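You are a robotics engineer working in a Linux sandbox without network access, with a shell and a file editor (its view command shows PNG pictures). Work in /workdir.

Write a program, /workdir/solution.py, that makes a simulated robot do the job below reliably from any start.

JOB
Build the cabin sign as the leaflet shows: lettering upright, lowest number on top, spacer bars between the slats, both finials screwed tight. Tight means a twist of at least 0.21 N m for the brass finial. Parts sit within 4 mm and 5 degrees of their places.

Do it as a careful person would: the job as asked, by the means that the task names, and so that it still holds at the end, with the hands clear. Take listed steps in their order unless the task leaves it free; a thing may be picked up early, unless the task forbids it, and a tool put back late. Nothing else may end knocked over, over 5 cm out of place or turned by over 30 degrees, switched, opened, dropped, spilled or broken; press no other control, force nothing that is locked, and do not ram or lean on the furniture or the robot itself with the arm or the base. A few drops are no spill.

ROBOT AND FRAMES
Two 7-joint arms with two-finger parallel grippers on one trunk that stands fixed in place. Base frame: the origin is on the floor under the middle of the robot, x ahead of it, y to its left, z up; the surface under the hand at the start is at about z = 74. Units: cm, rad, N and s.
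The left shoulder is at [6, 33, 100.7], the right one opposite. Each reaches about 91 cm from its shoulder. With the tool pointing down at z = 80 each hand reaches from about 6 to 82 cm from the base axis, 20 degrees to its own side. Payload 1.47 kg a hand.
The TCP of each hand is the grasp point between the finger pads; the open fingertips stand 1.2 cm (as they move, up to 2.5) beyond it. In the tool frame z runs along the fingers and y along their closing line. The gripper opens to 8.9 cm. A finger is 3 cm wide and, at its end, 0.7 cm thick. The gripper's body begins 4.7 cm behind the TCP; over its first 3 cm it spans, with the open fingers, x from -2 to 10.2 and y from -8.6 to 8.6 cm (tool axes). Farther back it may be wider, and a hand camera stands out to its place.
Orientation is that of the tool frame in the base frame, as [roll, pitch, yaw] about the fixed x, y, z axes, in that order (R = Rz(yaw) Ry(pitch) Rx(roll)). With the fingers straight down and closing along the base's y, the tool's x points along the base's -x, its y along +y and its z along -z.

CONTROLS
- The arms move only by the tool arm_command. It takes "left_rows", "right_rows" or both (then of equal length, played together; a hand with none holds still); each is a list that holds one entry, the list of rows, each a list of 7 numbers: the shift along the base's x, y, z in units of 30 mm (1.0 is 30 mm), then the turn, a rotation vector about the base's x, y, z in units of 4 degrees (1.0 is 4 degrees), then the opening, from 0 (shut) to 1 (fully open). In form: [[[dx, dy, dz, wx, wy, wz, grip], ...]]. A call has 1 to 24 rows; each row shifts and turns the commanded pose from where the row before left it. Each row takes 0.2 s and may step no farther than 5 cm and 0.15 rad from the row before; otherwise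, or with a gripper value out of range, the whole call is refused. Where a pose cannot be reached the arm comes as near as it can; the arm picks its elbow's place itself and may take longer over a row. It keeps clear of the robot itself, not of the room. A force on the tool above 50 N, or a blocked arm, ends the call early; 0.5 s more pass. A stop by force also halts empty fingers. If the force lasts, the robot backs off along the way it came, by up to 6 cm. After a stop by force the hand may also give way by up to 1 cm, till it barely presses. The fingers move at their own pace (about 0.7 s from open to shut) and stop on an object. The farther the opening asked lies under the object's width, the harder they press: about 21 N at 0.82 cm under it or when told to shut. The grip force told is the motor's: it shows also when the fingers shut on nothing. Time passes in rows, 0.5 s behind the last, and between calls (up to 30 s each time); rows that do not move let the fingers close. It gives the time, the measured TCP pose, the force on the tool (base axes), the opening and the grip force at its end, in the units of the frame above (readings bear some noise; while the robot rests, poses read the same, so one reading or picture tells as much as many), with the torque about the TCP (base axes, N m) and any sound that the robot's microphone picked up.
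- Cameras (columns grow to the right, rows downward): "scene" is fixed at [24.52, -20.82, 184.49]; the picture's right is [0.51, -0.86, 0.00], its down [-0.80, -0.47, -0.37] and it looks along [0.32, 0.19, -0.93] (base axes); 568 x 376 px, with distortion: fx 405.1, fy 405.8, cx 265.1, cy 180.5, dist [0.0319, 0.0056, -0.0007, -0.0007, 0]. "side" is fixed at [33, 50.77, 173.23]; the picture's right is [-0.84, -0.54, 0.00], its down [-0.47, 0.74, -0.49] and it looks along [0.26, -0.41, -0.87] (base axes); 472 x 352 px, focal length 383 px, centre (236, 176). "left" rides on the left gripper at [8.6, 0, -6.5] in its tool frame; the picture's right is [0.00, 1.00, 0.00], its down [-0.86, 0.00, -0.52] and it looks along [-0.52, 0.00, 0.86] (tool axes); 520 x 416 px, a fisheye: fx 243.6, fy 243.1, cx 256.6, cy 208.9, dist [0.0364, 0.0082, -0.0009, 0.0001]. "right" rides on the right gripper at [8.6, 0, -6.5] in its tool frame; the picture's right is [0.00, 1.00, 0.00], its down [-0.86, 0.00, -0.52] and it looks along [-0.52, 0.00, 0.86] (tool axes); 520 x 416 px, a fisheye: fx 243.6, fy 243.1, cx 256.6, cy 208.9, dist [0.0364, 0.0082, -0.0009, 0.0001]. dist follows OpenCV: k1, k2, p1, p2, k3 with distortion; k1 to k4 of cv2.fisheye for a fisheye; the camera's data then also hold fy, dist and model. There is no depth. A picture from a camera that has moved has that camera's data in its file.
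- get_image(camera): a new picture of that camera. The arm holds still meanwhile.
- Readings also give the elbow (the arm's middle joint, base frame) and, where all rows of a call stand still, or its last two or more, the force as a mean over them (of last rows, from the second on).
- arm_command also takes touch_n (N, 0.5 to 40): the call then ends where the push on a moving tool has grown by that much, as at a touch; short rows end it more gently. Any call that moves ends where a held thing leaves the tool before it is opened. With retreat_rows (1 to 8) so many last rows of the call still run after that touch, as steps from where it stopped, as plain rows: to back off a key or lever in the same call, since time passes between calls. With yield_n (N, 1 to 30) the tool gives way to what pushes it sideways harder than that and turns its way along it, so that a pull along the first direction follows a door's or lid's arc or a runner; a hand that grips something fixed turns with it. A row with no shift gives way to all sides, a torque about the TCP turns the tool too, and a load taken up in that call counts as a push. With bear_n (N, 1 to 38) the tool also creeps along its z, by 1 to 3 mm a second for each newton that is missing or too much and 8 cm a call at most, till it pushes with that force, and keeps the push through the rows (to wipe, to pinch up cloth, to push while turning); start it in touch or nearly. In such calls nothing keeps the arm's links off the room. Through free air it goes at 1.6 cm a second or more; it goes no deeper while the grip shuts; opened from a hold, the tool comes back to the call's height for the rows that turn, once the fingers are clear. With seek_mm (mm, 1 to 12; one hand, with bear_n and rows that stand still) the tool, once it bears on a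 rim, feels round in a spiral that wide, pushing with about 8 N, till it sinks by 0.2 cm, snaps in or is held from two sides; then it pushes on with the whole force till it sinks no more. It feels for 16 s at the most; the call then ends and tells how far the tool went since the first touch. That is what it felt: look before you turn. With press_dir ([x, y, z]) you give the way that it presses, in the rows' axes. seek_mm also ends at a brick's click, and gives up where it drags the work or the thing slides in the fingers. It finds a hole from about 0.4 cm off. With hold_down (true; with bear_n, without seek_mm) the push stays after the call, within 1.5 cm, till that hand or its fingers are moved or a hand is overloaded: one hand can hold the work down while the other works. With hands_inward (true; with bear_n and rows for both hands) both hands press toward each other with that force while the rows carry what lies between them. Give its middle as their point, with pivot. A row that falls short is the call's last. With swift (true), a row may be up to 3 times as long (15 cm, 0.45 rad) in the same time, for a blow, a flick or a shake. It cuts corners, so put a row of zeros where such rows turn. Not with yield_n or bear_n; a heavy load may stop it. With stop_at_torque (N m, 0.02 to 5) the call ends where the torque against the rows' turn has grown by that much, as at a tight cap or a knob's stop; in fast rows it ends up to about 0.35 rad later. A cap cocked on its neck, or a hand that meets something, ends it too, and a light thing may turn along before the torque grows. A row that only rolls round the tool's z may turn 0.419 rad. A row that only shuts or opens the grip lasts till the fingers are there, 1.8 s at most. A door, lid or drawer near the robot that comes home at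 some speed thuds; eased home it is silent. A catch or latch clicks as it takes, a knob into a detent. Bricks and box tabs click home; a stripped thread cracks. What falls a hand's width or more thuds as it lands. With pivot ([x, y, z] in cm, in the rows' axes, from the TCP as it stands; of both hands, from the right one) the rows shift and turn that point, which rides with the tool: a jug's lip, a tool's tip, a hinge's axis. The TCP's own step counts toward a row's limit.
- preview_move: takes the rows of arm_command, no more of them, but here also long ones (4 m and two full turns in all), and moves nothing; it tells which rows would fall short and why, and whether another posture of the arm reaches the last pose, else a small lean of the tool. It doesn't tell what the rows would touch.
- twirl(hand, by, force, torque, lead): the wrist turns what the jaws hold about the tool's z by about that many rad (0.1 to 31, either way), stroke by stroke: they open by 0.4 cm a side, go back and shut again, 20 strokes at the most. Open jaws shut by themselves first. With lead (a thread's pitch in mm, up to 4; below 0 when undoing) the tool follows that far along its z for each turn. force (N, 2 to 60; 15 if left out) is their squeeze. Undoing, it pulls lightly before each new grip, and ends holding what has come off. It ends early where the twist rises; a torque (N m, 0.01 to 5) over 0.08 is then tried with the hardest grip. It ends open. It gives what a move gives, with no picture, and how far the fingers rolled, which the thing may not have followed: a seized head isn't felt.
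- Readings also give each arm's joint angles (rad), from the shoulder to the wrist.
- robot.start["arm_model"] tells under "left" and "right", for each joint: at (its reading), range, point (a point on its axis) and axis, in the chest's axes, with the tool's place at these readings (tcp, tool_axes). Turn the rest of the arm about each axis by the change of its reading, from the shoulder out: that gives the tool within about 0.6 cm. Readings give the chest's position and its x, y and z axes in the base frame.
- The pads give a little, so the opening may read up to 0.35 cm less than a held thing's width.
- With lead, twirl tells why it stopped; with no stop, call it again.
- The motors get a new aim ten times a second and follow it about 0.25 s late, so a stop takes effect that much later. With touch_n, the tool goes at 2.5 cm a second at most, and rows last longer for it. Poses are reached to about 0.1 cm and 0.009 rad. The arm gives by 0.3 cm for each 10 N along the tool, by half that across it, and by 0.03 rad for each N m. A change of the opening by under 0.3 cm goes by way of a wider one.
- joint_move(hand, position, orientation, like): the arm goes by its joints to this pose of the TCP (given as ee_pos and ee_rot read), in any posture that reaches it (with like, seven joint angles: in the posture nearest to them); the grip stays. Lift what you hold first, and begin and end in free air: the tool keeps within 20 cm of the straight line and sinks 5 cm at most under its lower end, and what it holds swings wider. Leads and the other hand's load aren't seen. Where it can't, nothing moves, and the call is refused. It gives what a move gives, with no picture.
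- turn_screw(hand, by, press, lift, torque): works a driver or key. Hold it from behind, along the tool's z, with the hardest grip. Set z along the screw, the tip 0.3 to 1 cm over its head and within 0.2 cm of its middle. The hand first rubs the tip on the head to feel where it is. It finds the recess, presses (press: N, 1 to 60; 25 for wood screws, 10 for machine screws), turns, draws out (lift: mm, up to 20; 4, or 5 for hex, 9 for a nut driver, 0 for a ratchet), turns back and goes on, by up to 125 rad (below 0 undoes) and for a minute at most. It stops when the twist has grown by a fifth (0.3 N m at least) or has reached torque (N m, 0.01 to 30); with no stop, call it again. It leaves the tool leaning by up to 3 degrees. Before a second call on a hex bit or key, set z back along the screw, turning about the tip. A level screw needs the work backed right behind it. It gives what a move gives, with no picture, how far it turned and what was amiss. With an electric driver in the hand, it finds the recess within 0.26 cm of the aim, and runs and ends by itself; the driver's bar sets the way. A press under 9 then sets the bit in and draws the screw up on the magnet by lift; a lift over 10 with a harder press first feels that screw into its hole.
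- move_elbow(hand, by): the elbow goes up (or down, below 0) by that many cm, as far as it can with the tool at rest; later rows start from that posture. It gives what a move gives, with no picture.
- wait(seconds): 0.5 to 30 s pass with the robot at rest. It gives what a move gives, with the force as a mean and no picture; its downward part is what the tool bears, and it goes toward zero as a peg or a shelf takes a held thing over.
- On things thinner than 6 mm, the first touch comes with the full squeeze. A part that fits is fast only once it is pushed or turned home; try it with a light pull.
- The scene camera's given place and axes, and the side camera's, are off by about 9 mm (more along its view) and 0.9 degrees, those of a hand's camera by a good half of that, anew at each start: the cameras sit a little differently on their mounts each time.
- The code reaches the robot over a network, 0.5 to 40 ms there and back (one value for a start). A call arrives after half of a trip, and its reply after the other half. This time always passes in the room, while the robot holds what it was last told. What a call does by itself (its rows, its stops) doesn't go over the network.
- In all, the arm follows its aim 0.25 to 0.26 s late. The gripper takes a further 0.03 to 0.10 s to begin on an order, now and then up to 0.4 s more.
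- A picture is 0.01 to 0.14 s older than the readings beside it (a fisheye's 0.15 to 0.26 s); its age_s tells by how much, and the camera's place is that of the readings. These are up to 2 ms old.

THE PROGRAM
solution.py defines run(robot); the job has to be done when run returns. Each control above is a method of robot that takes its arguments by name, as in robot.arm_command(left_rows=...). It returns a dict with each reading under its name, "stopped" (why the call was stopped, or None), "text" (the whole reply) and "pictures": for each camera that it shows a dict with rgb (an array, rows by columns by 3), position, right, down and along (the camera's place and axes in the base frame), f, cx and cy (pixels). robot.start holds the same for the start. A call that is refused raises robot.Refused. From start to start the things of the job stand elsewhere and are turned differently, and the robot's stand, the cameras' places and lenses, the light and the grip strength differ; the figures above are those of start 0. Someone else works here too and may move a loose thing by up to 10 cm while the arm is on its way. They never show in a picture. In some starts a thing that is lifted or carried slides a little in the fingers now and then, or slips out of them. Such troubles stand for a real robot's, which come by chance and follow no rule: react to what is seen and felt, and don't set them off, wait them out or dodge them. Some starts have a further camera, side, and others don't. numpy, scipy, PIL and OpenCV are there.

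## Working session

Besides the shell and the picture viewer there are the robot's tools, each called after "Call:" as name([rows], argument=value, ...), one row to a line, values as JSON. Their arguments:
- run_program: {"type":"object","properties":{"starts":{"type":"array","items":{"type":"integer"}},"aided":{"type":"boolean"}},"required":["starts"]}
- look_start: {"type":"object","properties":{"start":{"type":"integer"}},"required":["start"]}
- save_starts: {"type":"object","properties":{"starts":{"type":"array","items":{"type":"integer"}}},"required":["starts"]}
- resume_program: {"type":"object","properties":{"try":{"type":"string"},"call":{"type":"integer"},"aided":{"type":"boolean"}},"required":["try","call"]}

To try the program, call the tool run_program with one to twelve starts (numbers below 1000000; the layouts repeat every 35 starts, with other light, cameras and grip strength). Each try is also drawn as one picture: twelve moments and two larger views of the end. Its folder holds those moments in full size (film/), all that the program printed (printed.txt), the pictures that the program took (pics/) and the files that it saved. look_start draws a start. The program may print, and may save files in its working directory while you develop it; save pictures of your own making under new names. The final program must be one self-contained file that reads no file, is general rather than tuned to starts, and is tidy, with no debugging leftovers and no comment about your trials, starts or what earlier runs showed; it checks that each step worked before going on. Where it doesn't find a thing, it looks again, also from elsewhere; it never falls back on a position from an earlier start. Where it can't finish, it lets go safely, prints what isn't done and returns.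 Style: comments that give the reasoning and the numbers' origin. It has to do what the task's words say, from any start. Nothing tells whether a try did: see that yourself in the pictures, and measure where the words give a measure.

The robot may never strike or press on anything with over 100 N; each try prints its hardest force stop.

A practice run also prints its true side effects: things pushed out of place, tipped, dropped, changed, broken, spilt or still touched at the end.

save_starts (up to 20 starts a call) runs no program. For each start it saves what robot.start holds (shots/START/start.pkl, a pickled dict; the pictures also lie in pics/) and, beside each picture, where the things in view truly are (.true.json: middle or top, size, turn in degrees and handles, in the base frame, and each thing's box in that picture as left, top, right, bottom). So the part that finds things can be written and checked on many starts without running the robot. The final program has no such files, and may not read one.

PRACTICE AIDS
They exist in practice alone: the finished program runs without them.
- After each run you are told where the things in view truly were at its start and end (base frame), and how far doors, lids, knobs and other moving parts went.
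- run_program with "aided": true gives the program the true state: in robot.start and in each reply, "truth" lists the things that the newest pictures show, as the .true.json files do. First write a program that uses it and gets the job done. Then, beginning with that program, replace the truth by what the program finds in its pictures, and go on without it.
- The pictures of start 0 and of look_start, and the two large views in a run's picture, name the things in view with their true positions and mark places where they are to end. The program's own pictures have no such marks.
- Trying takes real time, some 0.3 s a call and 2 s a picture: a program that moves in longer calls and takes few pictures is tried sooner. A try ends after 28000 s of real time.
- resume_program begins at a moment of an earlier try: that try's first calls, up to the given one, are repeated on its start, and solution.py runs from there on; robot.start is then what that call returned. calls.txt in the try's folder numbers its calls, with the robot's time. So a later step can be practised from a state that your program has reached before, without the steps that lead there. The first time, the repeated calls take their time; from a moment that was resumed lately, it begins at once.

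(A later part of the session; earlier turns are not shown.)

```bash
cd /workdir && wc -l src/* && cat src/m_sign.py
```

```text
    93 src/a_geom.py
    73 src/b_kin.py
   248 src/c_shapes.py
   227 src/d_arm.py
   170 src/e_cell.py
   159 src/f_view.py
   150 src/g_fit.py
   318 src/h_find.py
   207 src/i_look.py
   147 src/j_grasp.py
   302 src/k_hands.py
   151 src/l_site.py
   342 src/m_sign.py
  2587 total


# --------------------------------------------------------------------------------------
# Building the sign.
# --------------------------------------------------------------------------------------
# The leaflet's order. The highest number goes in first, so that the lowest ends on top.
BOTTOM_UP = sorted(SLATS, key=SLATS.get, reverse=True)
ORDER = ["post", "post", BOTTOM_UP[0], *(kind for slat in BOTTOM_UP[1:] for kind in ("spacer", slat)),
         "rail", "finial", "finial"]
# The joints have about 0.1 cm of play a side, which is also what the pictures may be off by.
# So after two misses the aim is varied by that much, along and across the pads.
DITHERS = 0.1 * np.array([(0, 0), (0, 0), (1, 0), (-1, 0), (0, 1), (0, -1),
                          (2, 0), (-2, 0), (1, 1.5), (-1, -1.5), (-1, 1.5), (1, -1.5)])
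PITCH = 1.0  # mm: the studs are M6
TIGHT = 0.25  # N m: the 0.21 asked for, and twice the noise of the reading
TWIST = 0.3  # N m: what the finials are tightened to


class Builder(Site):
    def mortises(self):
        return [Joint([self.plinth], (end * SPAN, 0, PLINTH[2] / 2),
                      pose(POST_HEIGHT / 2 * Z, axes(Z, -end * X)), TENON_LENGTH) for end in (-1, 1)]

    def joints(self, kind):
        """The places in the sign that the next part of this kind may take."""
        posts, top = self.named("post", built=True), POST_HEIGHT / 2
        if kind == "post":
            joints = self.mortises()
        elif kind == "finial":
            sunk = STUD_LENGTH - RAIL[2]
            seats = [pose((BALL_HEIGHT - sunk) * Z, rot(k * 30 * DEG * Z)) for k in range(12)]
            tips = [pose(carry(mortise.T, (top + STUD_LENGTH) * Z)) for mortise in self.mortises()]
            joints = [Joint([Thing("stud", tip, level=True)], np.zeros(3), seat, sunk, screwed=True)
                      for tip in tips for seat in seats]
        else:
            half = SHAPES[kind].half[2]
            if kind == "rail":
                mouth, entry = (top + STUD_LENGTH) * Z, STUD_LENGTH
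            else:
                stack = sum(2 * part.shape.half[2] for part in self.things
                            if part.built and part.kind in (*SLATS, "spacer"))
                mouth, entry = ((POST_WIDTH - GROOVE_DEPTH) / 2, 0, top), POST_HEIGHT - stack
            # Slats are lettered on both faces, and the other bars have no right way up.
            rolls = {"spacer": (0, 90, 180, 270), "rail": (0, 180)}.get(kind, [0])
            seats = [pose((half - entry) * Z, rot(yaw * Z) @ rot(roll * DEG * X))
                     for yaw in (0, np.pi) for roll in rolls]
            joints = [Joint(posts, mouth, seat, entry) for seat in seats]
        return [joint for joint in joints
                if all(apart(joint.T, part.T)[0] > 1 for part in self.named(kind, built=True))]

    def watch(self, thing, joint, postures):
        """Gives the other hand's camera a view of the joint, out of the working arm's way. It
        looks along the closing line: a part can only slide across that, and the working
        hand's own camera is poor at telling that direction."""
        arm, bar = thing.holder, len(joint.mates) > 1
        postures = list(np.linspace(*postures, 4))
        if joint.screwed:
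            postures += [np.r_[postures[0][:6], roll] for roll in np.arange(-3, 3, 0.4)]

        def wish(out):
            return (5 * np.abs(out[:, 2] - (0.7 if bar else 0.5))
                    - (5 if joint.screwed else 2.5) * np.minimum(np.abs(out @ arm.tool[:3, 1]), 0.8))

        spots = np.vstack([joint.mouths + rise * Z for rise in (-1, 0.5, 2)])
        try:
            self.aim_camera(arm.other, spots, 26 if bar else 21, wish,
                            [box for q in postures for box in arm.boxes(q)])
        except NoWay:
            self.park(arm.other)

    def see_mates(self, joint, views):
        for mate in joint.mates:
            if mate.kind == "stud":
                spot_stud(mate, views)
            elif mate.kind == "post":  # start from its mortise, so that errors don't add up
                mate.local = min((mortise.T for mortise in self.mortises()),
                                 key=functools.partial(apart, mate.T))
            if not track(mate, views, self.things):
                raise Trouble(f"the {mate} is not where it was")

    def measure(self, thing, joint):
        """Measures a part in the hand and its mates in the same pictures."""
        views, depth = [self.look(arm) for arm in self.arms], foot_depth(thing)
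        self.check_hold(thing, views)
        self.see_mates(joint, views)
        fit([thing, *joint.mates], views, self.things, (3, 2, 1.5), nudge=True)
        if joint.screwed:
            straighten(thing, depth)
        print("   off", *joint.misses(thing), "turn", rotvec((inv(joint.T) @ thing.T)[:3, :3]) / DEG, "hold", thing.local[:3, 3], "mouths", *joint.mouths[:, :2])

    def fit_in(self, thing, joint, postures):
        """Takes a part in the hand to its joint, feels it in, and leaves it seated."""
        arm, planned = thing.holder, joint.tool(thing, 0)

        def line_up(height, aside=0):
            if strayed(planned, joint.tool(thing, 0)):
                raise Trouble(f"the {thing} has shifted in the fingers")
            arm.correct(shifted(joint.tool(thing, height), aside))

        self.travel(arm, joint.tool(thing, joint.hover), postures[1], postures)
        self.watch(thing, joint, postures)
        self.measure(thing, joint)
        if strayed(planned, joint.tool(thing, 0)):
            return
        planned = joint.tool(thing, 0)
        line_up(joint.hover)
        for along, across in DITHERS:
            line_up(joint.entry + (2.4 if joint.screwed else 0.6))  # lower, a foot hides the stud
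            self.measure(thing, joint)
            aside = along * np.cross(Z, arm.aim[:3, 1]) + across * arm.aim[:3, 1]
            line_up(joint.entry + 0.3, aside)
            print("   at 0.3", *joint.misses(thing))
            weight = arm.weigh() if joint.screwed else None
            arm.line(shifted(arm.aim, -1.0 * Z), pace=0.1, touch_n=TOUCH)
            print("   entered", *joint.misses(thing), arm.force, arm.moment)
            if joint.screwed:
                height = joint.misses(thing)[0, 2]
                if height > -0.22:  # it sinks by 0.45 cm where it meets the stud's middle
                    straighten(thing, foot_depth(thing) + height)
                elif self.start_thread(thing, weight):
                    return self.tighten(arm, thing, joint)
            else:
                self.measure(thing, joint)  # a bar that is caught by one end tips in the fingers
                if joint.misses(thing)[:, 2].max() < -0.35:
                    return self.seat(thing, joint)
            print(f"the {thing} did not go in; trying again")
            self.ease_out(thing, joint)
        raise Trouble(f"the {thing} does not go into its place")

    @staticmethod
    def ease_out(thing, joint):
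        arm, rise = thing.holder, 0.5 - joint.misses(thing)[:, 2].min()
        arm.line(shifted(arm.aim, max(rise, 0.3) * Z), pace=0.3, touch_n=SNAG)

    def seat(self, thing, joint):
        """Lowers a part that has entered until it is borne, lets go, and sees how it sits."""
        arm = thing.holder
        for _ in range(5):
            if thing.T[2, 3] < joint.T[2, 3] + 0.8 or not arm.line(joint.tool(thing, 0.4), pace=0.5, touch_n=TOUCH):
                arm.line(joint.tool(thing, -0.25), pace=0.15, touch_n=TOUCH)
            arm.feel_hold()
            print("   seat", arm.force, arm.moment, thing.T[:3, 3] - joint.T[:3, 3])
            if thing.T[2, 3] < joint.T[2, 3] + 0.3:
                break
            self.measure(thing, joint)  # it rubs on the way, or has slid in the fingers
            goal = joint.tool(thing, thing.T[2, 3] - joint.T[2, 3] + 0.2)
            if not strayed(arm.tool, goal):
                arm.correct(goal)
        else:
            raise Trouble(f"the {thing} sticks on its way down")
        self.let_go(thing, joint.hover)
        self.confirm(thing, joint)

    def confirm(self, thing, joint, views=()):
        """Looks whether a part that has been let go sits in its place, the right way round."""
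        thing.local, thing.level, thing.built = joint.T, False, True
        views = views or [self.look(arm) for arm in self.arms]
        if not joint.screwed:
            self.see_mates(joint, views)
        there = track(thing, views, self.things)
        if there and not orient(thing, views, self.things) and thing.kind == "post":
            views += self.circle(carry(thing.T, CORNERS * thing.shape.half), 27, 1, facing=joint.T[:3, 0])
            there = orient(thing, views, self.things)
        thing.built = thing.sure = there and joint.seats(thing)
        print("   built", thing.built, thing.T[:3, 3] - joint.T[:3, 3], rotvec((inv(joint.T) @ thing.T)[:3, :3]) / DEG)
        if not thing.built:
            raise Trouble(f"the {thing} is not seen to sit in its place")
        thing.local, thing.level = joint.T, True

    @staticmethod
    def start_thread(finial, weight):
        """Turns a finial that sits on its stud as far as the wrist goes, with a light push.
        The thread has taken if a short lift then raises the post too, which weighs over 1 N.
        Until then the fingers must not open."""
        def roll_to(ahead, **options):
            foot = carry(finial.T, -BALL_HEIGHT * Z) - arm.tool[:3, 3]
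            return arm.roll(arm.chain.turn_ahead(arm.q) - ahead, 0.3, pivot=foot.tolist(), **options)

        def holds_fast():
            arm.line(shifted(arm.aim, 0.4 * Z), pace=0.1)
            taken = arm.weigh() > weight + 0.8
            print("   pull", weight, arm.force)
            arm.line(shifted(arm.aim, -0.3 * Z), pace=0.1)
            return taken

        arm = finial.holder
        start = arm.chain.turn_ahead(arm.q)
        arm.line(arm.aim, rest=2, bear_n=4)
        cocked = roll_to(0.3, bear_n=4, stop_at_torque=0.15)
        if not cocked and holds_fast():
            return True
        print("   no thread", cocked)
        roll_to(start, bear_n=1.5)
        return holds_fast()

    def tighten(self, arm, finial, joint):
        """Runs a started finial down, and then feels with the wrist that it holds the twist."""
        # The finial is taken anew by its middle, so that the wrist turns about the stud.
        finial.pass_to(None)
        arm.fingers(2 * BALL_RADIUS + 1.6)
        arm.correct(pose((*finial.T[:2, 3], joint.T[2, 3] + 1.0), axes(-Z, arm.tool[:3, 0])))
        for _ in range(6):  # a call gives two and a half turns, and the thread takes about six
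            reply = arm.call("twirl", hand=arm.side, by=31, torque=TIGHT, lead=PITCH)
            print("   twirl", reply["stopped"], reply.get("fingers rolled"), reply.get("heard"), arm.tool[:3, 3] - joint.T[:3, 3])
            if reply["stopped"]:
                break
        arm.aim, arm.grip = arm.tool.copy(), arm.gap / FULL_GAP
        arm.fingers(0)
        twist = 0.0
        for _ in range(16):  # the wrist gives only 0.03 rad for each N m, so the steps are short
            arm.roll(0.01, 0.01)
            twist = max(twist, arm.moment[2])
            print("   twist", arm.moment, arm.force, arm.q[6])
            if twist > TWIST:
                break
        arm.fingers(2 * BALL_RADIUS + 1.6)
        self.draw_off(arm, 4.0)
        if twist < TIGHT:
            raise Trouble(f"the finial holds a twist of only {twist:.2f} N m")
        print(f"the finial holds a twist of {twist:.2f} N m")
        self.confirm(finial, joint)

    def retighten(self, finial, joint):
        """Goes back to a finial that was left on its stud without being tight."""
        holds = holds_of("finial")
        for arm in self.arms:
            for _, k, _, postures in self.endings(arm, finial, holds.T, holds.width, [joint]):
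                self.travel(arm, shifted(joint.T @ holds.T[k], joint.hover * Z), postures[1], postures)
                return self.tighten(arm, finial, joint)
        raise Trouble("no hand can get at the finial on its stud")

    def lying_on(self, thing):
        """The loose parts that would be lifted along with a thing."""
        above = np.vstack([thing.skin(step=0.6) + rise * Z for rise in (1, 2.5, 4, 6)])
        return [part for part in self.loose if part is not thing
                and part.T[2, 3] > thing.T[2, 3] and Boxes(part.boxes()).distance(above).min() < -0.4]

    def mount(self, kind):
        """Fits one part of this kind, or else makes room for that."""
        parts = sorted(self.named(kind, built=False), key=lambda part:
                       (not part.holder, len(self.lying_on(part)), norm(part.T[:2, 3])))
        for part, joint in itertools.product(parts, self.joints(kind)):
            if joint.screwed and not part.holder and apart(part.T, joint.T)[0] < 1:
                return self.retighten(part, joint)
        site = Boxes([self.sign_box(POST_WIDTH)])
        in_way = [arm.held for arm in self.arms if arm.held] or self.lying_on(parts[0]) or [
            part for part in self.loose if site.distance(part.skin()).min() < 0]
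        if in_way and in_way[0].kind != kind:
            return self.put_aside(in_way[0])
        if not in_way and not self.named("post", built=True):
            self.prepare_site()
        for part in in_way[:1] or parts:
            try:
                return self.bring(part, self.joints(kind), self.fit_in)
            except NoWay as reason:
                print(reason)
                if part.holder:
                    return self.put_aside(part)
        # It lies too awkwardly or is hemmed in: move it, or failing that a neighbour.
        reach = Boxes(parts[0].boxes())
        near = [part for part in self.loose if reach.distance(part.skin()).min() < 5]
        for part in sorted(near, key=lambda part: reach.distance(part.skin()).mean()):
            with contextlib.suppress(NoWay):
                return self.put_aside(part)
            if part.holder:
                break
        parts[0].sure = False
        raise Trouble(f"no hand can get at the {parts[0]}")

    def recover(self):
        """Gets both hands clear and finds out anew where the thing last handled is."""
        for arm in self.arms:
            arm.call("wait", seconds=1.0)  # what has fallen comes to rest
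            arm.aim = arm.tool.copy()
            if arm.held and arm.gap < 0.5:
                arm.held.sure = False
                arm.held.pass_to(None)
            if arm.held:
                self.lift(arm, 0.5)
            elif arm.clearance(arm.q, self.obstacles(), arm.gap)[0] < 1.5:
                self.draw_off(arm, STAND_OFF)
        thing = self.handled if self.handled in self.loose else self.plinth
        views = self.seek(thing)
        # It may have dropped into its place, or have been there all along.
        if thing.kind == self.to_do()[0] != "finial":
            found, level = thing.T, thing.level
            for joint in self.joints(thing.kind):
                shift, turn = apart(found, joint.T)
                if shift < 1 and turn < 0.5:
                    with contextlib.suppress(Trouble):
                        return self.confirm(thing, joint, views)
            thing.local, thing.level = found, level

    def to_do(self):
        """The kinds of the parts that are still to be fitted, in their order."""
        kinds = list(ORDER)
        for part in self.things:
            if part.built:
                kinds.remove(part.kind)
        return kinds

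    def build(self):
        setbacks, upset = collections.Counter(), False
        while self.to_do():
            setbacks[len(self.to_do())] += 1
            if max(setbacks.values()) > 24:
                raise Trouble("the same step has been tried again and again")
            try:
                if self.unseen:
                    self.survey()
                elif upset:
                    self.recover()
                else:
                    CHECKPOINT(self, self.to_do()[0])
                    self.mount(self.to_do()[0])
                upset = False
            except Trouble as trouble:
                print(f"{trouble}")
                setbacks[len(self.to_do())] += 6 * isinstance(trouble, Lost)
                upset = True

    def clear_away(self):
        """Leaves both hands empty and clear of the work."""
        for arm in self.arms:
            with contextlib.suppress(Trouble):
                if arm.held:
                    self.put_aside(arm.held)
        for arm in self.arms * 2:  # one arm may have to make way for the other
            with contextlib.suppress(Trouble):
                self.park(arm)


def run(robot):
    builder = Builder(robot)
    RESTORE(builder)
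    try:
        builder.build()
        print("the sign is built")
    except Trouble as trouble:
        missing = ", ".join(str(Thing(kind, None)) for kind in builder.to_do())
        print(f"giving up, since {trouble}; not fitted: {missing}")
    builder.clear_away()
```

```bash
cd /workdir && cat src/k_hands.py
```

```text
# --------------------------------------------------------------------------------------
# Picking up, handing over and setting down.
# --------------------------------------------------------------------------------------
STAND_OFF = 7.0  # a hand comes straight in from this far, and has its last look from there
HANDOVER_COST = 2.5  # as against the costs of holds, which stay under 2 while they are sound


def strayed(planned, wanted):
    """Whether a pose is too far from the one that was checked for room to go there unchecked."""
    shift, turn = apart(planned, wanted)
    return shift > 1.5 or turn > 0.1


class Hands(Lookout):
    handled = None  # the thing that was last reached for

    @staticmethod
    def strokes(arm, near, far):
        """Postures at both ends of straight moves, and which moves the arm can make at ease."""
        good = near[:, 2, 2] < 0.5
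        q = np.zeros((2, len(near), 7))
        if good.any():
            q[0, good], first = arm.chain.solve(near[good])
            q[1, good], second = arm.chain.solve(far[good], q[0, good])
            good[good] = first & second
        # A large change in a joint means that the stroke passes close by a singular posture.
        good &= (arm.chain.room(q).min(0) > 0.1) & (np.abs(q[0] - q[1]).max(1) < 1.1)
        return q.transpose(1, 0, 2), good & (q[:, :, 3].min(0) > 0.62)

    def endings(self, arm, thing, tools, widths, places):
        """The ways to set a thing down with these holds: (cost, hold's index, place, postures)."""
        obstacles, found = self.obstacles([thing]), {}
        for place in places:
            near = place.T @ tools
            keep = np.flatnonzero(near[:, 2, 2] < (-0.999 if place.screwed else -0.3))
            postures, good = self.strokes(arm, near[keep], pose(place.hover * Z) @ near[keep])
            if place.screwed:  # upright, and with nearly a whole turn of the wrist ahead
                good &= arm.chain.turn_ahead(postures[:, 0]) > 5.35
            for k, q in zip(keep[good], postures[good]):
                cost = place.cost + 0.15 / arm.chain.room(q).min() + 0.5 * (1 + near[k, 2, 2])
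                if cost < found.get(k, [np.inf])[0] - 0.02:
                    if arm.clearance(np.linspace(*q, 4), obstacles, widths[k] + 1.2).min() > 0.1:
                        found[k] = cost, k, place, q
        return list(found.values())

    def ending(self, thing, places):
        """How the hand that holds a thing can set it down as it is: (place, postures), or None."""
        ways = self.endings(thing.holder, thing, inv(thing.local)[None], [thing.holder.gap], places)
        return ways[0][2:] if ways else None

    def prospects(self, thing, places):
        """For each arm and hold, the cost of getting the thing to one of the places from there,
        with up to two handovers."""
        holds = holds_of(thing.kind)
        costs = {arm: np.full(len(holds.T), np.inf) for arm in self.arms}
        for arm in self.arms:
            for cost, k, _, _ in self.endings(arm, thing, holds.T, holds.width, places):
                costs[arm][k] = cost + holds.cost[k]
        if thing.kind != "finial":
            together = np.array([holds.beside(T) for T in holds.T])
            for arm in self.arms * 2:
                onward = np.where(together, costs[arm.other], np.inf).min(1)
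                costs[arm] = np.minimum(costs[arm], onward + holds.cost + HANDOVER_COST)
        return costs

    def reaches(self, thing, costs):
        """The holds of a thing that the arms reach, the cheapest first: (cost, arm, hold's index,
        tool pose, slant, postures). A bar that lies too far out to be gripped squarely is gripped
        at a slant, askew or tipped about its length; the closing fingers turn it to them."""
        holds, found, slants = holds_of(thing.kind), [], [0 * Z]
        along = thing.T[:3, :3] @ thing.shape.long_axis
        if abs(along[2]) < 0.3 and thing.kind != "finial":
            slants += [side * DEG * slant for side in (1, -1)
                       for slant in (12 * Z, 25 * Z, 38 * Z, 7 * along, 13 * along, 19 * along)]
        for arm, slant in itertools.product(self.arms, slants):
            near = thing.T @ holds.T
            pads = near[:, :3, 3] + 1.2 * near[:, :3, 2]
            near[:, :3, :3] = rot(slant) @ near[:, :3, :3]
            near[:, :3, 3] = pads - 1.2 * near[:, :3, 2]
            # A tipped hand has to stay higher for its lower finger, at the cost of the other's bite.
            higher = (holds.width / 2 + 1.5) * abs(slant @ along)
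            near[:, 2, 3] += higher
            keep = np.flatnonzero(np.isfinite(costs[arm]) & (near[:, 2, 2] < -0.4) & (higher < 0.4 * holds.bite))
            postures, good = self.strokes(arm, near[keep], pose(STAND_OFF * Z) @ near[keep])
            for k, q in zip(keep[good], postures[good]):
                cost = costs[arm][k] + 14 * norm(slant) + higher[k] + 0.15 / arm.chain.room(q).min()
                cost += 2 * thing.missed * RANDOM.random()  # so that a bad hold is not tried for ever
                found.append((cost + 0.5 * near[k, 2, 2], arm, k, near[k], norm(slant), q))
        return sorted(found, key=operator.itemgetter(0))

    def beginning(self, thing, costs):
        """The cheapest way to take hold of a thing: arm, tool pose in the thing's frame, width,
        opening and postures. Where room is short, the fingers open less or stay higher."""
        holds, obstacles, best = holds_of(thing.kind), self.obstacles([thing]), (np.inf,)
        for cost, arm, k, tool, slant, (low, high) in self.reaches(thing, costs):
            turned = thing.skin(tool @ inv(holds.T[k])) + 0.5 * Z
            if cost > best[0] or (slant and obstacles.distance(turned).min() < 0):
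                continue
            across = (holds.width[k] + 2 * FINGER_HALF_WIDTH * np.sin(slant)) / np.cos(slant)
            rises = np.r_[holds.bite[k] * np.array([0, 0.18, 0.36]), STAND_OFF / 2, STAND_OFF]
            postures = low + rises[:, None] / STAND_OFF * (high - low)
            for play, narrow in ((1.8, 0), (1.2, 0.4), (0.7, 1.5)):
                gap = min(across + play, FULL_GAP)
                room = arm.clearance(postures, obstacles, gap)
                for n, shallow in enumerate((0, 0.8, 2.5 + 20 * slant)):
                    if cost + narrow + shallow < best[0] and room[n:].min() > 0.12:
                        hold = inv(thing.T) @ shifted(tool, rises[n] * Z)
                        best = cost + narrow + shallow, arm, hold, holds.width[k], gap, postures[[n, -1]]
        return best[1:]

    def grip(self, arm, thing, hold, width):
        """Feels its way onto a thing, shuts the fingers and checks what is between them."""
        goal, start = thing.T @ hold, arm.aim
        arm.line(goal, pace=0.5, touch_n=TOUCH)
        if apart(arm.tool, goal)[0] < 0.4:
            gap = arm.gap
            arm.fingers(0)
            if -0.5 < arm.gap - width < 0.25:  # the pads give by up to 0.35 cm
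                return
            arm.fingers(gap)
        arm.line(start)
        thing.missed += 1
        raise Trouble(f"the {arm.side} hand did not get hold of the {thing}")

    def pick(self, thing, arm, hold, width, gap, postures):
        before = thing.T
        self.travel(arm, shifted(before @ hold, STAND_OFF * Z), postures[1], postures)
        if arm.clearance(arm.q, self.obstacles(), FULL_GAP)[0] > 0.5:
            arm.fingers(FULL_GAP)
        # Someone may have moved it while the arm was on its way.
        there = track(thing, [self.look(arm)], self.things)
        shift, turn = apart(thing.T, before)
        if not there or shift > 1 or (turn > 0.15 and thing.kind != "finial"):
            raise Trouble(f"the {thing} is not where it was")
        arm.fingers(gap)
        arm.correct(shifted(thing.T @ hold, STAND_OFF * Z))
        self.grip(arm, thing, hold, width)
        thing.pass_to(arm)
        square_up(thing)
        self.lift(arm, STAND_OFF)

    def lift(self, arm, rise):
        """Takes a load straight up, and all the way out if it is within the sign."""
        points, (T, half) = arm.held.skin(), self.sign_box(POST_WIDTH / 2)
        if Boxes([(T, half)]).distance(points).min() < 0:
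            top = T[2, 3] + (-1 if arm.held.kind == "post" else 1) * half[2]
            rise = max(rise, top + 2 - points[:, 2].min())
        if arm.line(shifted(arm.aim, rise * Z), pace=0.8, touch_n=SNAG):
            raise Trouble(f"the {arm.held} is caught on something")
        arm.feel_hold()

    def meeting(self, thing, costs):
        """Where two hands can both hold a thing: the taker's hold, the thing's pose, and the
        postures of giver and taker."""
        giver, holds = thing.holder, holds_of(thing.kind)
        taker, given, obstacles = giver.other, inv(thing.local), self.obstacles()
        poses = np.tile(np.eye(4), (1500, 1, 1))
        poses[:, :3, :3] = Rotation.random(len(poses), random_state=0).as_matrix()
        # Well over the table, low, and away from the sign, in case the thing slips.
        poses[:, :3, 3] = RANDOM.uniform((self.front + 12, -18, TABLE_Z + 14),
                                         (68, 18, TABLE_Z + 38), (len(poses), 3))
        crowding = np.maximum(18 - Boxes([self.sign_box(POST_WIDTH / 2)]).distance(poses[:, :3, 3]), 0)
        fitting = np.flatnonzero(holds.beside(given) & np.isfinite(costs[taker]))
        for k in sorted(fitting, key=costs[taker].item)[:12]:
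            (giving, one), (taking, other) = (self.strokes(arm, poses @ T, poses @ T @ pose(-STAND_OFF * Z))
                                              for arm, T in ((giver, given), (taker, holds.T[k])))
            ease = np.minimum(giver.chain.room(giving), taker.chain.room(taking)).min(1)
            # Arms whose wrists have changed sides can hardly get past each other afterwards.
            spread = poses[:, 1, :3] @ (carry(given, -25 * Z) - carry(holds.T[k], -25 * Z))
            crossing = np.maximum(22 - spread * np.sign(giver.chain.shoulder[1]), 0)
            cost = (0.5 / np.maximum(ease, 0.01) + 0.1 * (poses[:, 2, 3] + crowding + crossing)
                    + 0.2 * norm(giving[:, 0] - giver.q))
            for n in sorted(np.flatnonzero(one & other), key=cost.item)[:80]:
                if (giver.clearance(giving[n, 0], obstacles, FULL_GAP, giver.load())[0] > 2.5
                        and giver.clearance(giving[n, 1], obstacles, FULL_GAP)[0] > 2
                        and taker.clearance(taking[n], obstacles, FULL_GAP).min() > 2
                        and taker.clearance(taking[n], Boxes(giver.boxes(giving[n, 0], giver.gap + 1.8)),
                                            holds.width[k] + 1.8).min() > 0.5):
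                    return k, poses[n], giving[n], taking[n]
        raise NoWay(f"the hands cannot pass the {thing} to each other")

    def hand_over(self, thing, costs):
        giver, holds = thing.holder, holds_of(thing.kind)
        taker = giver.other
        k, T, giving, taking = self.meeting(thing, costs)
        self.travel(giver, T @ inv(thing.local), giving[0], giving)
        self.travel(taker, T @ holds.T[k] @ pose(-STAND_OFF * Z), taking[1])
        taker.fingers(FULL_GAP)
        before = thing.local
        self.check_hold(thing, [self.look(giver), self.look(taker)])
        shift, turn = apart(before, thing.local)
        if shift > 1 or turn > 0.15:
            return  # it is held differently than was thought, so another meeting is needed
        taker.fingers(holds.width[k] + 1.8)
        taker.correct(thing.T @ holds.T[k] @ pose(-STAND_OFF * Z))
        self.grip(taker, thing, holds.T[k], holds.width[k])
        thing.pass_to(taker)
        square_up(thing)
        giver.fingers(giver.gap + 1.8)
        giver.glide(giver.aim @ pose(-STAND_OFF * Z), pace=1.5)

    def check_hold(self, thing, views):
        """Measures how a thing sits in the fingers. It may have swung round between the pads."""
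        thing.holder.feel_hold()
        square_up(thing)
        before = thing.local
        for swung in np.array([0, 12, -12, 25, -25, 40, -40, 55, -55, 70, -70]) * DEG:
            thing.local = pose(1.2 * Z, rot(swung * Y)) @ pose(-1.2 * Z) @ before
            if track(thing, views, self.things):
                return orient(thing, views, self.things)
        thing.local = before
        raise Trouble(f"the {thing} is not in the hand as it was")

    def let_go(self, thing, rise):
        arm = thing.holder
        thing.pass_to(None)
        arm.fingers(arm.gap + 1.2)
        self.draw_off(arm, rise)

    def draw_off(self, arm, rise):
        """Takes an empty hand upward, backward, or as much of both as leaves the most room."""
        back = -STAND_OFF * arm.aim[:3, 2]
        goals = [shifted(arm.aim, way) for way in (rise * Z, back, back + 3 * Z, back / 2 + rise * Z)]
        postures, good = arm.chain.solve(goals, arm.q)
        room = np.array([arm.clearance(np.linspace(arm.q, q, 7)[1:], self.obstacles(), arm.gap)
                         for q in postures])
        merit = np.minimum(room[:, -1], 2) + 10 * np.minimum(room, 0.2).sum(1) + 100 * good
        arm.glide(goals[merit.argmax()], pace=1.5)

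    def set_down(self, thing, place, postures):
        """Lowers a thing until the table bears it."""
        arm = thing.holder
        self.travel(arm, place.tool(thing, place.hover), postures[1], postures)
        with contextlib.suppress(Trouble):  # what cannot be seen is set down by feel alone
            self.check_hold(thing, [self.look(arm)])
        if strayed(arm.tool, place.tool(thing, place.hover)):
            return
        arm.correct(place.tool(thing, place.hover))
        if not arm.line(place.tool(thing, 0.5), pace=0.5, touch_n=TOUCH):
            arm.line(place.tool(thing, -0.4), pace=0.1, touch_n=TOUCH)
        arm.feel_hold()
        self.let_go(thing, place.hover)
        thing.local, thing.level = place.T, True
        if not track(thing, [self.look(arm)], self.things):
            self.seek(thing)

    def free_places(self, thing, keep_off):
        """Places on the bare table with room for the fingers, near the thing and the robot."""
        width, length = np.sort(thing.shape.half)[1:]
        # The table's front left corner is rounded off, and the rack stands to its right.
        low, high = self.middle + (TABLE_FRONT + 4, -54, 0), self.middle + (TABLE_BACK, 42, 0)
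        spots = RANDOM.uniform(low, high, (8000, 3)) + (TABLE_Z + 0.4) * Z
        ways = unit(RANDOM.normal(size=spots.shape) * [1, 1, 0])
        lines = spots[:, None] + np.linspace(-length, length, 9)[:, None] * ways[:, None]
        boxes = [box for other in self.besides(thing) for box in other.boxes()]
        room = Boxes([*boxes, self.room[-1], *keep_off]).distance(lines.reshape(-1, 3))
        room = room.reshape(-1, 9).min(1) - width
        reach = np.array([norm((spots - arm.chain.shoulder)[:, :2]) for arm in self.arms])
        good = ((lines > low) & (lines < high))[..., :2].all((1, 2)) & (room > 2) & (reach.min(0) < 76)
        cost = (norm(spots - thing.T[:3, 3]) / 40 + np.maximum(reach - 60, 0).sum(0) / 8
                + 6 / np.clip(room, 1, 12) + np.maximum(self.front + 12 - spots[:, 0], 0) / 8)
        rolls = [rot(k * 90 * DEG * X) for k in range(4)]
        stances = {"post": [roll @ rot(90 * DEG * Y) for roll in rolls], "rail": rolls[::2],
                   "finial": [np.eye(3), rot(-86 * DEG * Y)]}.get(thing.kind, rolls)
        places = []
        while good.any() and len(places) < 16 * len(stances):
            k = np.where(good, cost, np.inf).argmin()
            good &= (norm(spots - spots[k]) > 6) | (np.abs(ways @ ways[k]) < 0.85)
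            for end, stance in itertools.product((1, -1), stances):
                T = pose(spots[k], axes(Z, end * ways[k]) @ stance)
                # A finial that cannot be stood up at once is laid with its ball towards the robot.
                lying = (thing.kind == "finial") * (5 * (1 - T[2, 2]) + T[0, 2])
                places.append(Place(shifted(T, (TABLE_Z - thing.skin(T)[:, 2].min()) * Z), cost[k] + lying))
        return places

    def put_aside(self, thing, keep_off=()):
        print(f"laying the {thing} on a free spot")
        self.bring(thing, self.free_places(thing, keep_off), self.set_down)

    def bring(self, thing, places, finish):
        """Gets a thing into a hand that can take it to one of the places, and calls finish."""
        self.handled = thing
        for _ in range(8):
            way = thing.holder and self.ending(thing, places)
            if way:
                finish(thing, *way)
                if not thing.holder:
                    return
                continue
            if not thing.holder and not thing.sure:
                self.study(thing)
            costs = self.prospects(thing, places)
            if thing.holder:
                self.hand_over(thing, costs)
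                continue
            plan = self.beginning(thing, costs)
            if not plan:
                raise NoWay(f"no hand can take the {thing} to its place")
            self.pick(thing, *plan)
        raise NoWay(f"the {thing} does not come into a hand the right way")
```

```bash
cd /workdir && cat src/d_arm.py src/j_grasp.py
```

```text
# --------------------------------------------------------------------------------------
# The hand's bulk, and one arm's plain moves.
# --------------------------------------------------------------------------------------
FULL_GAP = 8.9
FINGER_HALF_WIDTH = 1.5
TIP = 2.45  # fingertips beyond the TCP at openings up to 4 cm
TOUCH = 3.5  # N; six times the noise of the force reading
SNAG = 12.0  # N; far more than any part weighs


class Trouble(Exception):
    """A step did not go as planned. Whoever catches this looks again and tries anew."""


class NoWay(Trouble):
    """No way to do a step was found. Nothing has been disturbed."""


class Lost(Trouble):
    """A thing was not found anywhere on the bench."""


@functools.lru_cache(None)
def hand_boxes(gap):
    """The hand as boxes in the tool frame, the six boxes of the fingers first."""
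    # The fingers ride on 5.5 cm links: tips 1.2 cm beyond the TCP when open, 2.5 at most.
    tip = np.sqrt(5.5 ** 2 - (3.55 - (FULL_GAP - gap) / 2) ** 2) - 3.0
    g, w = gap / 2, FINGER_HALF_WIDTH
    pieces = [((-w, g, tip - 1.8), (w, g + 0.75, tip)),
              ((-w, g, tip - 4.2), (w, g + 1.35, tip - 1.8)),
              ((-w, g, tip - 5.8), (w, g + 2.1, tip - 4.2)),
              ((-1.3, g + 0.5, tip - 9.8), (1.3, g + 4.3, tip - 5.8))]
    boxes = [box_between(np.multiply(a, (1, side, 1)), np.multiply(b, (1, side, 1)))
             for a, b in pieces for side in (1, -1)]
    camera = rot(-31 * DEG * Y)
    return boxes + [box_between((-2.4, -5.2, -7.0), (2.4, 5.2, -4.7)),
                    box_between((-3.2, -5.2, -10.0), (3.2, 5.2, -7.0)),
                    box_between((-3.8, -5.6, -19.0), (3.8, 5.6, -10.0)),
                    (pose((9.4, 0, -7.9), camera), np.array([1.6, 1.8, 1.5])),
                    (pose((5.8, 0, -10.6), camera), np.array([2.8, 0.7, 0.6]))]


@functools.lru_cache(None)
def hand_skin(gap):
    """Points on the hand, and the room that each needs: little for fingers, which work
    close to things, more for the body, whose points lie farther apart."""
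    groups = [skin(box, 1.0 if k < 6 else 2.2) for k, box in enumerate(hand_boxes(gap))]
    needs = [np.full(len(group), 0.0 if k < 6 else 0.5) for k, group in enumerate(groups)]
    return np.vstack(groups), np.concatenate(needs)


def tenth(value):
    return round(float(value), 1)


class Arm:
    # Radii that hold upper arm, the forearm's two stretches, wrist and flange, with their
    # joints' housings.
    LINK_RADII = np.array([8.5, 8.0, 7.0, 6.5, 5.0])

    def __init__(self, robot, side):
        self.robot, self.side = robot, side
        start = robot.start
        chest = pose(start["chest position"], rot(rotvec(np.array(start["chest axes"]).T)))
        self.chain = Chain(start["arm_model"][side], chest)
        self.bias = np.zeros(3)  # from the pose readings to where the hand camera puts the tool
        self.sightings = []
        self.read(start)
        self.aim = self.tool.copy()  # the commanded pose, from which rows count
        self.grip = 1.0
        self.held = None
        self.camera = Camera(start["pictures"][side])
        self.settled = True
        self.other = None

    def read(self, reply):
        def value(name):
            return np.array(reply[f"{self.side}_{name}"], float)

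        turn = Rotation.from_euler("xyz", value("ee_rot")).as_matrix()
        self.tool = pose(value("ee_pos") + self.bias, turn)
        self.q, self.gap = value("joint angles"), float(value("finger_gap"))
        self.force = value("mean force" if f"{self.side}_mean force" in reply else "contact_force")
        self.moment = value("moment")

    def locate(self, given):
        """Takes the tool's pose from the camera's, since things are measured against that.
        It differs from the plain reading by a constant in the tool's axes, where the mount is
        not as documented, and by one in the base's. Least squares tells the two apart."""
        tool, R = given @ inv(MOUNT), self.tool[:3, :3]
        self.sightings.append(np.c_[R, np.eye(3), tool[:3, 3] - self.tool[:3, 3] + self.bias,
                                    rotvec(tool[:3, :3] @ R.T)])
        rows = np.vstack([*self.sightings, 0.2 * np.eye(3, 8, 3)])
        mount = small_move(np.linalg.lstsq(rows[:, :6], rows[:, 6:], rcond=None)[0][:3].T.ravel())
        tool = self.camera.placed(given) @ inv(mount @ MOUNT)
        change = tool[:3, 3] - self.tool[:3, 3]
        self.bias, self.aim, self.tool = self.bias + change, shifted(self.aim, change), tool

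    def call(self, control, **arguments):
        try:
            reply = getattr(self.robot, control)(**arguments)
        except self.robot.Refused as refusal:
            raise NoWay(f"{control} was refused: {refusal}") from refusal
        self.read(reply)
        self.settled = control == "wait"
        return reply

    def skeleton(self, q):
        """For N postures: the tool poses and the six points that the links run between."""
        T, points, ways = self.chain.forward(q)
        elbow, wrist = points[:, 3], points[:, 4]
        bend = wrist + ways[:, 4] * ((elbow - wrist) * ways[:, 4]).sum(1)[:, None] * 0.7
        top, flange = (T[:, :3, 3] - back * T[:, :3, 2] for back in (25.0, 20.0))
        return T, np.stack([points[:, 0], elbow, bend, wrist, top, flange], 1)

    def boxes(self, q=None, gap=None):
        """Hand and links as boxes in the base frame, now or in another posture."""
        T, bones = self.skeleton(self.q if q is None else q)
        tool = self.tool if q is None else T[0]
        hand = hand_boxes(tenth(self.gap if gap is None else gap))
        boxes = [(tool @ B, half) for B, half in hand]
        for a, b, r in zip(bones[0], bones[0, 1:], 0.9 * self.LINK_RADII):
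            frame = axes(b - a, np.cross(b - a, Z) + 0.01 * tool[:3, 0])
            boxes.append((pose((a + b) / 2, frame), np.array([r, r, norm(b - a) / 2 + 0.7 * r])))
        return boxes

    def clearance(self, postures, obstacles, gap, load=None):
        """The least room around hand, load (points in the tool frame) and links, per posture."""
        points, needs = hand_skin(tenth(gap))
        if load is not None:
            points, needs = np.vstack([points, load]), np.r_[needs, np.zeros(len(load))]
        share = np.linspace(0.2, 1, 5)[:, None, None]
        needs = np.r_[needs, np.tile(self.LINK_RADII, 5)]
        room = []
        for T, bones in zip(*self.skeleton(postures)):
            links = (bones[:-1] + share * (bones[1:] - bones[:-1])).reshape(-1, 3)
            room.append((obstacles.distance(np.vstack([carry(T, points), links])) - needs).min())
        return np.array(room)

    def rows(self, steps, **options):
        """Plays steps of (shift, rotation vector), 24 to a call. Returns why it stopped."""
        rows = [[*map(float, shift / 3), *map(float, turn / (4 * DEG)), float(self.grip)]
                for shift, turn in steps]
        for first in range(0, len(rows), 24):
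            reply = self.call("arm_command", **{f"{self.side}_rows": [rows[first:first + 24]]},
                              **options)
            if reply["stopped"]:
                self.aim = self.tool.copy()
                self.feel_hold()
                return reply["stopped"]
        return None

    def line(self, goal, pace=3.0, rest=0, **options):
        """A straight move, pace cm to a row, then so many rows at rest. Returns why it
        stopped early, if it did."""
        shift, turn = goal[:3, 3] - self.aim[:3, 3], rotvec(goal[:3, :3] @ self.aim[:3, :3].T)
        count = int(np.ceil(max(norm(shift) / pace, norm(turn) / 0.13, 0.1)))
        still = (np.zeros(3), np.zeros(3))
        stopped = self.rows([(shift / count, turn / count)] * count + [still] * rest, **options)
        if not stopped:
            self.aim, self.settled = goal.copy(), rest >= 2
        elif "touch_n" in options:
            # After a touch the commanded pose stays on the line, level with the tool.
            way = unit(shift)
            self.aim = shifted(goal, way * np.dot(self.tool[:3, 3] - goal[:3, 3], way))
        return stopped

    def glide(self, goal, pace=3.0, rest=0):
        """A straight move through free air, which has to arrive."""
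        stopped = self.line(goal, pace, rest)
        distance, angle = apart(self.tool, goal)
        if stopped or distance > 0.8 or angle > 0.05:
            self.aim = self.tool.copy()
            raise Trouble(stopped or f"the {self.side} hand fell short of a pose")

    def correct(self, goal):
        """A small move in free air that counts from the measured pose, which takes out the
        millimetre or so by which the arm misses its aim."""
        self.aim = self.tool.copy()
        self.glide(goal, pace=1.0, rest=2)

    def roll(self, angle, step, **options):
        """Turns about the tool's z, clockwise as seen from the wrist. Returns why it stopped."""
        count = int(abs(angle) / step + 0.999) or 1
        stopped = self.rows([(np.zeros(3), self.aim[:3, 2] * angle / count)] * count, **options)
        self.aim = self.tool.copy()
        return stopped

    def weigh(self):
        """The downward force on the tool, to about 0.2 N."""
        self.call("wait", seconds=1.0)
        return -self.force[2]

    def feel_hold(self):
        if self.held and self.gap < 0.5:  # the thinnest part keeps the fingers 0.85 cm apart
            raise Trouble(f"the {self.held} has slipped out of the fingers")

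    def swing(self, q, goal):
        """Goes by the joints to the posture q, in which the tool has the pose goal. Returns
        whether the robot accepted that."""
        angles = Rotation.from_matrix(goal[:3, :3]).as_euler("xyz")
        try:
            reply = self.call("joint_move", hand=self.side, like=q.tolist(),
                              position=(goal[:3, 3] - self.bias).tolist(), orientation=angles.tolist())
        except NoWay:
            return False
        self.aim = self.tool.copy() if reply["stopped"] else goal.copy()
        self.feel_hold()
        if reply["stopped"]:
            raise Trouble(reply["stopped"])
        return True

    def fingers(self, gap):
        """Opens to this gap, or grips with full force at 0."""
        if abs(gap / FULL_GAP - self.grip) > 0.005:
            self.grip = float(np.clip(gap / FULL_GAP, 0, 1))
            self.line(self.aim)

    def settle(self):
        """Pictures are up to 0.26 s old, and the arm creeps on that long after a move."""
        if not self.settled:
            self.call("wait", seconds=0.5)

    def load(self):
        return self.held.skin(self.held.local) if self.held else None



# --------------------------------------------------------------------------------------
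# Ways to hold each part.
# --------------------------------------------------------------------------------------
TIP_ROOM = 0.25  # the fingertips stop this short of what a part lies on
# The hand as balls (middle, radius), to tell quickly which two holds go together.
HAND_BALLS = np.array([(0, 0, 0.8, 2.1), (0, 0, -2, 2.5), (0, 3, -6.5, 3.3), (0, -3, -6.5, 3.3),
                       (0, 2, -11, 4.6), (0, -2, -11, 4.6), (0, 0, -17, 7), (0, 0, -25, 12),
                       (9.4, 0, -7.9, 3.0)])


def bar_holds(kind):
    """Holds across a bar, leaning along it: TCP, approach, closing line, width, how far the
    fingers reach past the bar's near face (the bite), and cost."""
    shape = SHAPES[kind]
    long, post = shape.long_axis, kind == "post"
    for face in (side * axis for axis in (X, Y, Z) if axis @ long == 0 for side in (1, -1)):
        closing = np.cross(face, long)
        width, height = 2 * shape.half @ np.abs(closing), shape.half @ np.abs(face)
        for lean, along in itertools.product(np.arange(-60, 61, 15) * DEG,
                                             (-4, -1, 2, 5) if post else (-8, -3, 0, 3, 8)):
            approach = -np.cos(lean) * face - np.sin(lean) * long
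            # The fingers' lowest corner covers both sides of a post's groove, and stays
            # above the clips that the slats stand in.
            corner = max(TIP_ROOM - height, height - (3.0 if post else 2.1))
            back = (corner + TIP * np.cos(lean) + FINGER_HALF_WIDTH * abs(np.sin(lean)))
            middle = (corner + height) / 2
            point = along * long + middle * face - approach * (back - middle) / np.cos(lean)
            if post or abs(lean) < 0.8:
                cost = lean ** 2 * (0.7 if post else 3) + (along / 8) ** 2
                yield point, approach, closing, width, height - corner, cost
        for lean in np.arange(-30, 31, 15)[:5 * post] * DEG:
            approach = -np.cos(lean) * long - np.sin(lean) * face
            yield (POST_HEIGHT / 2 - 0.5) * long + approach * -0.5, approach, closing, width, 2, 2 * lean ** 2


def finial_holds():
    """By the ball: along the axis, as the thread needs it, or aslant, to fetch it from far
    out or to stand it up. Aslant, the ball is near the fingers' corner, which spares the table.
    One that has rolled against something may only be taken by its two ends."""
    for bearing in np.arange(0, 360, 15) * DEG:
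        out, closing = heading(bearing), heading(bearing + np.pi / 2)
        for lean in np.arange(0, 121, 15) * DEG:
            approach = -np.cos(lean) * Z - np.sin(lean) * out
            for deep, aside in ((1.5, 0.6), (1.5, -0.6)) if lean > 0.6 else ((1.1, 0),):
                point = aside * np.cross(closing, approach) - deep * approach
                yield point, approach, closing, 2 * BALL_RADIUS, 1, lean ** 2
        for aside in (0.6, -0.6):
            yield FINIAL_MIDDLE + aside * closing + 1.5 * out, -out, Z, BALL_HEIGHT + BALL_RADIUS, 1, 4


class Holds:
    """All holds of a kind of part, as tool poses in the part's frame."""

    def __init__(self, kind):
        holds, points = [], skin_of(kind, 1.3)
        for point, approach, closing, width, *rest in finial_holds() if kind == "finial" else bar_holds(kind):
            for side in (1, -1):
                T = pose(point, axes(approach, side * np.cross(closing, approach)))
                if Boxes(hand_boxes(tenth(width))[8:]).distance(carry(inv(T), points)).min() > 0.6:
                    holds.append((T, width, *rest))
        self.T, self.width, self.bite, self.cost = map(np.array, zip(*holds))

    def beside(self, tool):
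        """Which holds leave room for another hand with this pose in the part's frame."""
        middles, radii = HAND_BALLS[:, :3], HAND_BALLS[:, 3]
        own = middles @ self.T[:, :3, :3].transpose(0, 2, 1) + self.T[:, None, :3, 3]
        gaps = norm(own[:, :, None] - carry(tool, middles)) - radii[:, None] - radii
        return gaps.min((1, 2)) > 0.3


holds_of = functools.lru_cache(None)(Holds)


def square_up(thing):
    """Closing pads centre a part and turn two of its faces flat against them."""
    T, middle = thing.local, np.zeros(3)
    if thing.kind != "finial" or abs(T[1, 2]) > 0.7:
        pinched = max((side * axis for axis in T[:3, :3].T for side in (1, -1)), key=Y.dot)
        turn = np.cross(pinched, Y)
        T = pose(1.2 * Z, rot(unit(turn) * np.arcsin(norm(turn)))) @ pose(-1.2 * Z) @ T
        middle = FINIAL_MIDDLE * (thing.kind == "finial")
    thing.local = shifted(T, -carry(T, middle)[1] * Y)


def straighten(finial, depth):
    """The camera beside the fingers sees well in which direction a finial's foot is, but its
    distance only to 0.4 cm and its lean to 3 degrees. Unless the pictures plainly say otherwise,
    the finial is taken to be straight, with its foot at this depth along the tool's z."""
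    T, eye = finial.local, MOUNT[:3, 3]
    foot = carry(T, -BALL_HEIGHT * Z)
    if T[2, 2] < -np.cos(6 * DEG):
        if abs(foot[2] - depth) < 0.35:
            foot = eye + (foot - eye) * (depth - eye[2]) / (foot[2] - eye[2])
        finial.local = pose(foot - BALL_HEIGHT * Z, axes(-Z, T[:3, 0]))


def foot_depth(finial):
    return carry(finial.local, -BALL_HEIGHT * Z)[2]


class Place:
    """Where a part is to go: its pose, and from how high it comes straight down."""
    hover, screwed = 6.0, False

    def __init__(self, local, cost=0.0):
        self.local, self.cost = local, cost

    @property
    def T(self):
        return self.local

    def tool(self, part, height):
        """The tool's pose that puts the part in its fingers so high above the place."""
        return shifted(self.T @ inv(part.local), height * Z)


class Joint(Place):
    """A place in the sign. It goes with the parts that are there already (mates): each offers
    a mortise, groove or stud at the point mouth of its own frame. The seat's pose is local,
    counted from midway between the mouths, and the part enters them from entry cm above it."""

    def __init__(self, mates, mouth, local, entry, screwed=False):
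        super().__init__(local)
        self.mates, self.mouth, self.entry, self.screwed = mates, mouth, entry, screwed
        # What goes into the grooves has to pass the studs beside them first.
        self.hover = entry + (STUD_LENGTH if entry > STUD_LENGTH else 0) + 2.2

    @property
    def mouths(self):
        return np.array([carry(mate.T, self.mouth) for mate in self.mates])

    @property
    def T(self):
        mouths = self.mouths
        along = mouths[1] - mouths[0] if len(mouths) > 1 else self.mates[0].T[:3, 0]
        return pose(mouths.mean(0), axes(Z, along)) @ self.local

    def misses(self, part):
        """How far from each mouth the spot of a part is that has to enter it."""
        return carry(part.T @ inv(shifted(self.T, self.entry * Z)), self.mouths) - self.mouths

    def seats(self, part):
        """Whether a part sits here within the job's 4 mm and 5 degrees."""
        shift, turn = apart(part.T, self.T)
        return shift < 0.4 and (turn < 5 * DEG or self.screwed)
```

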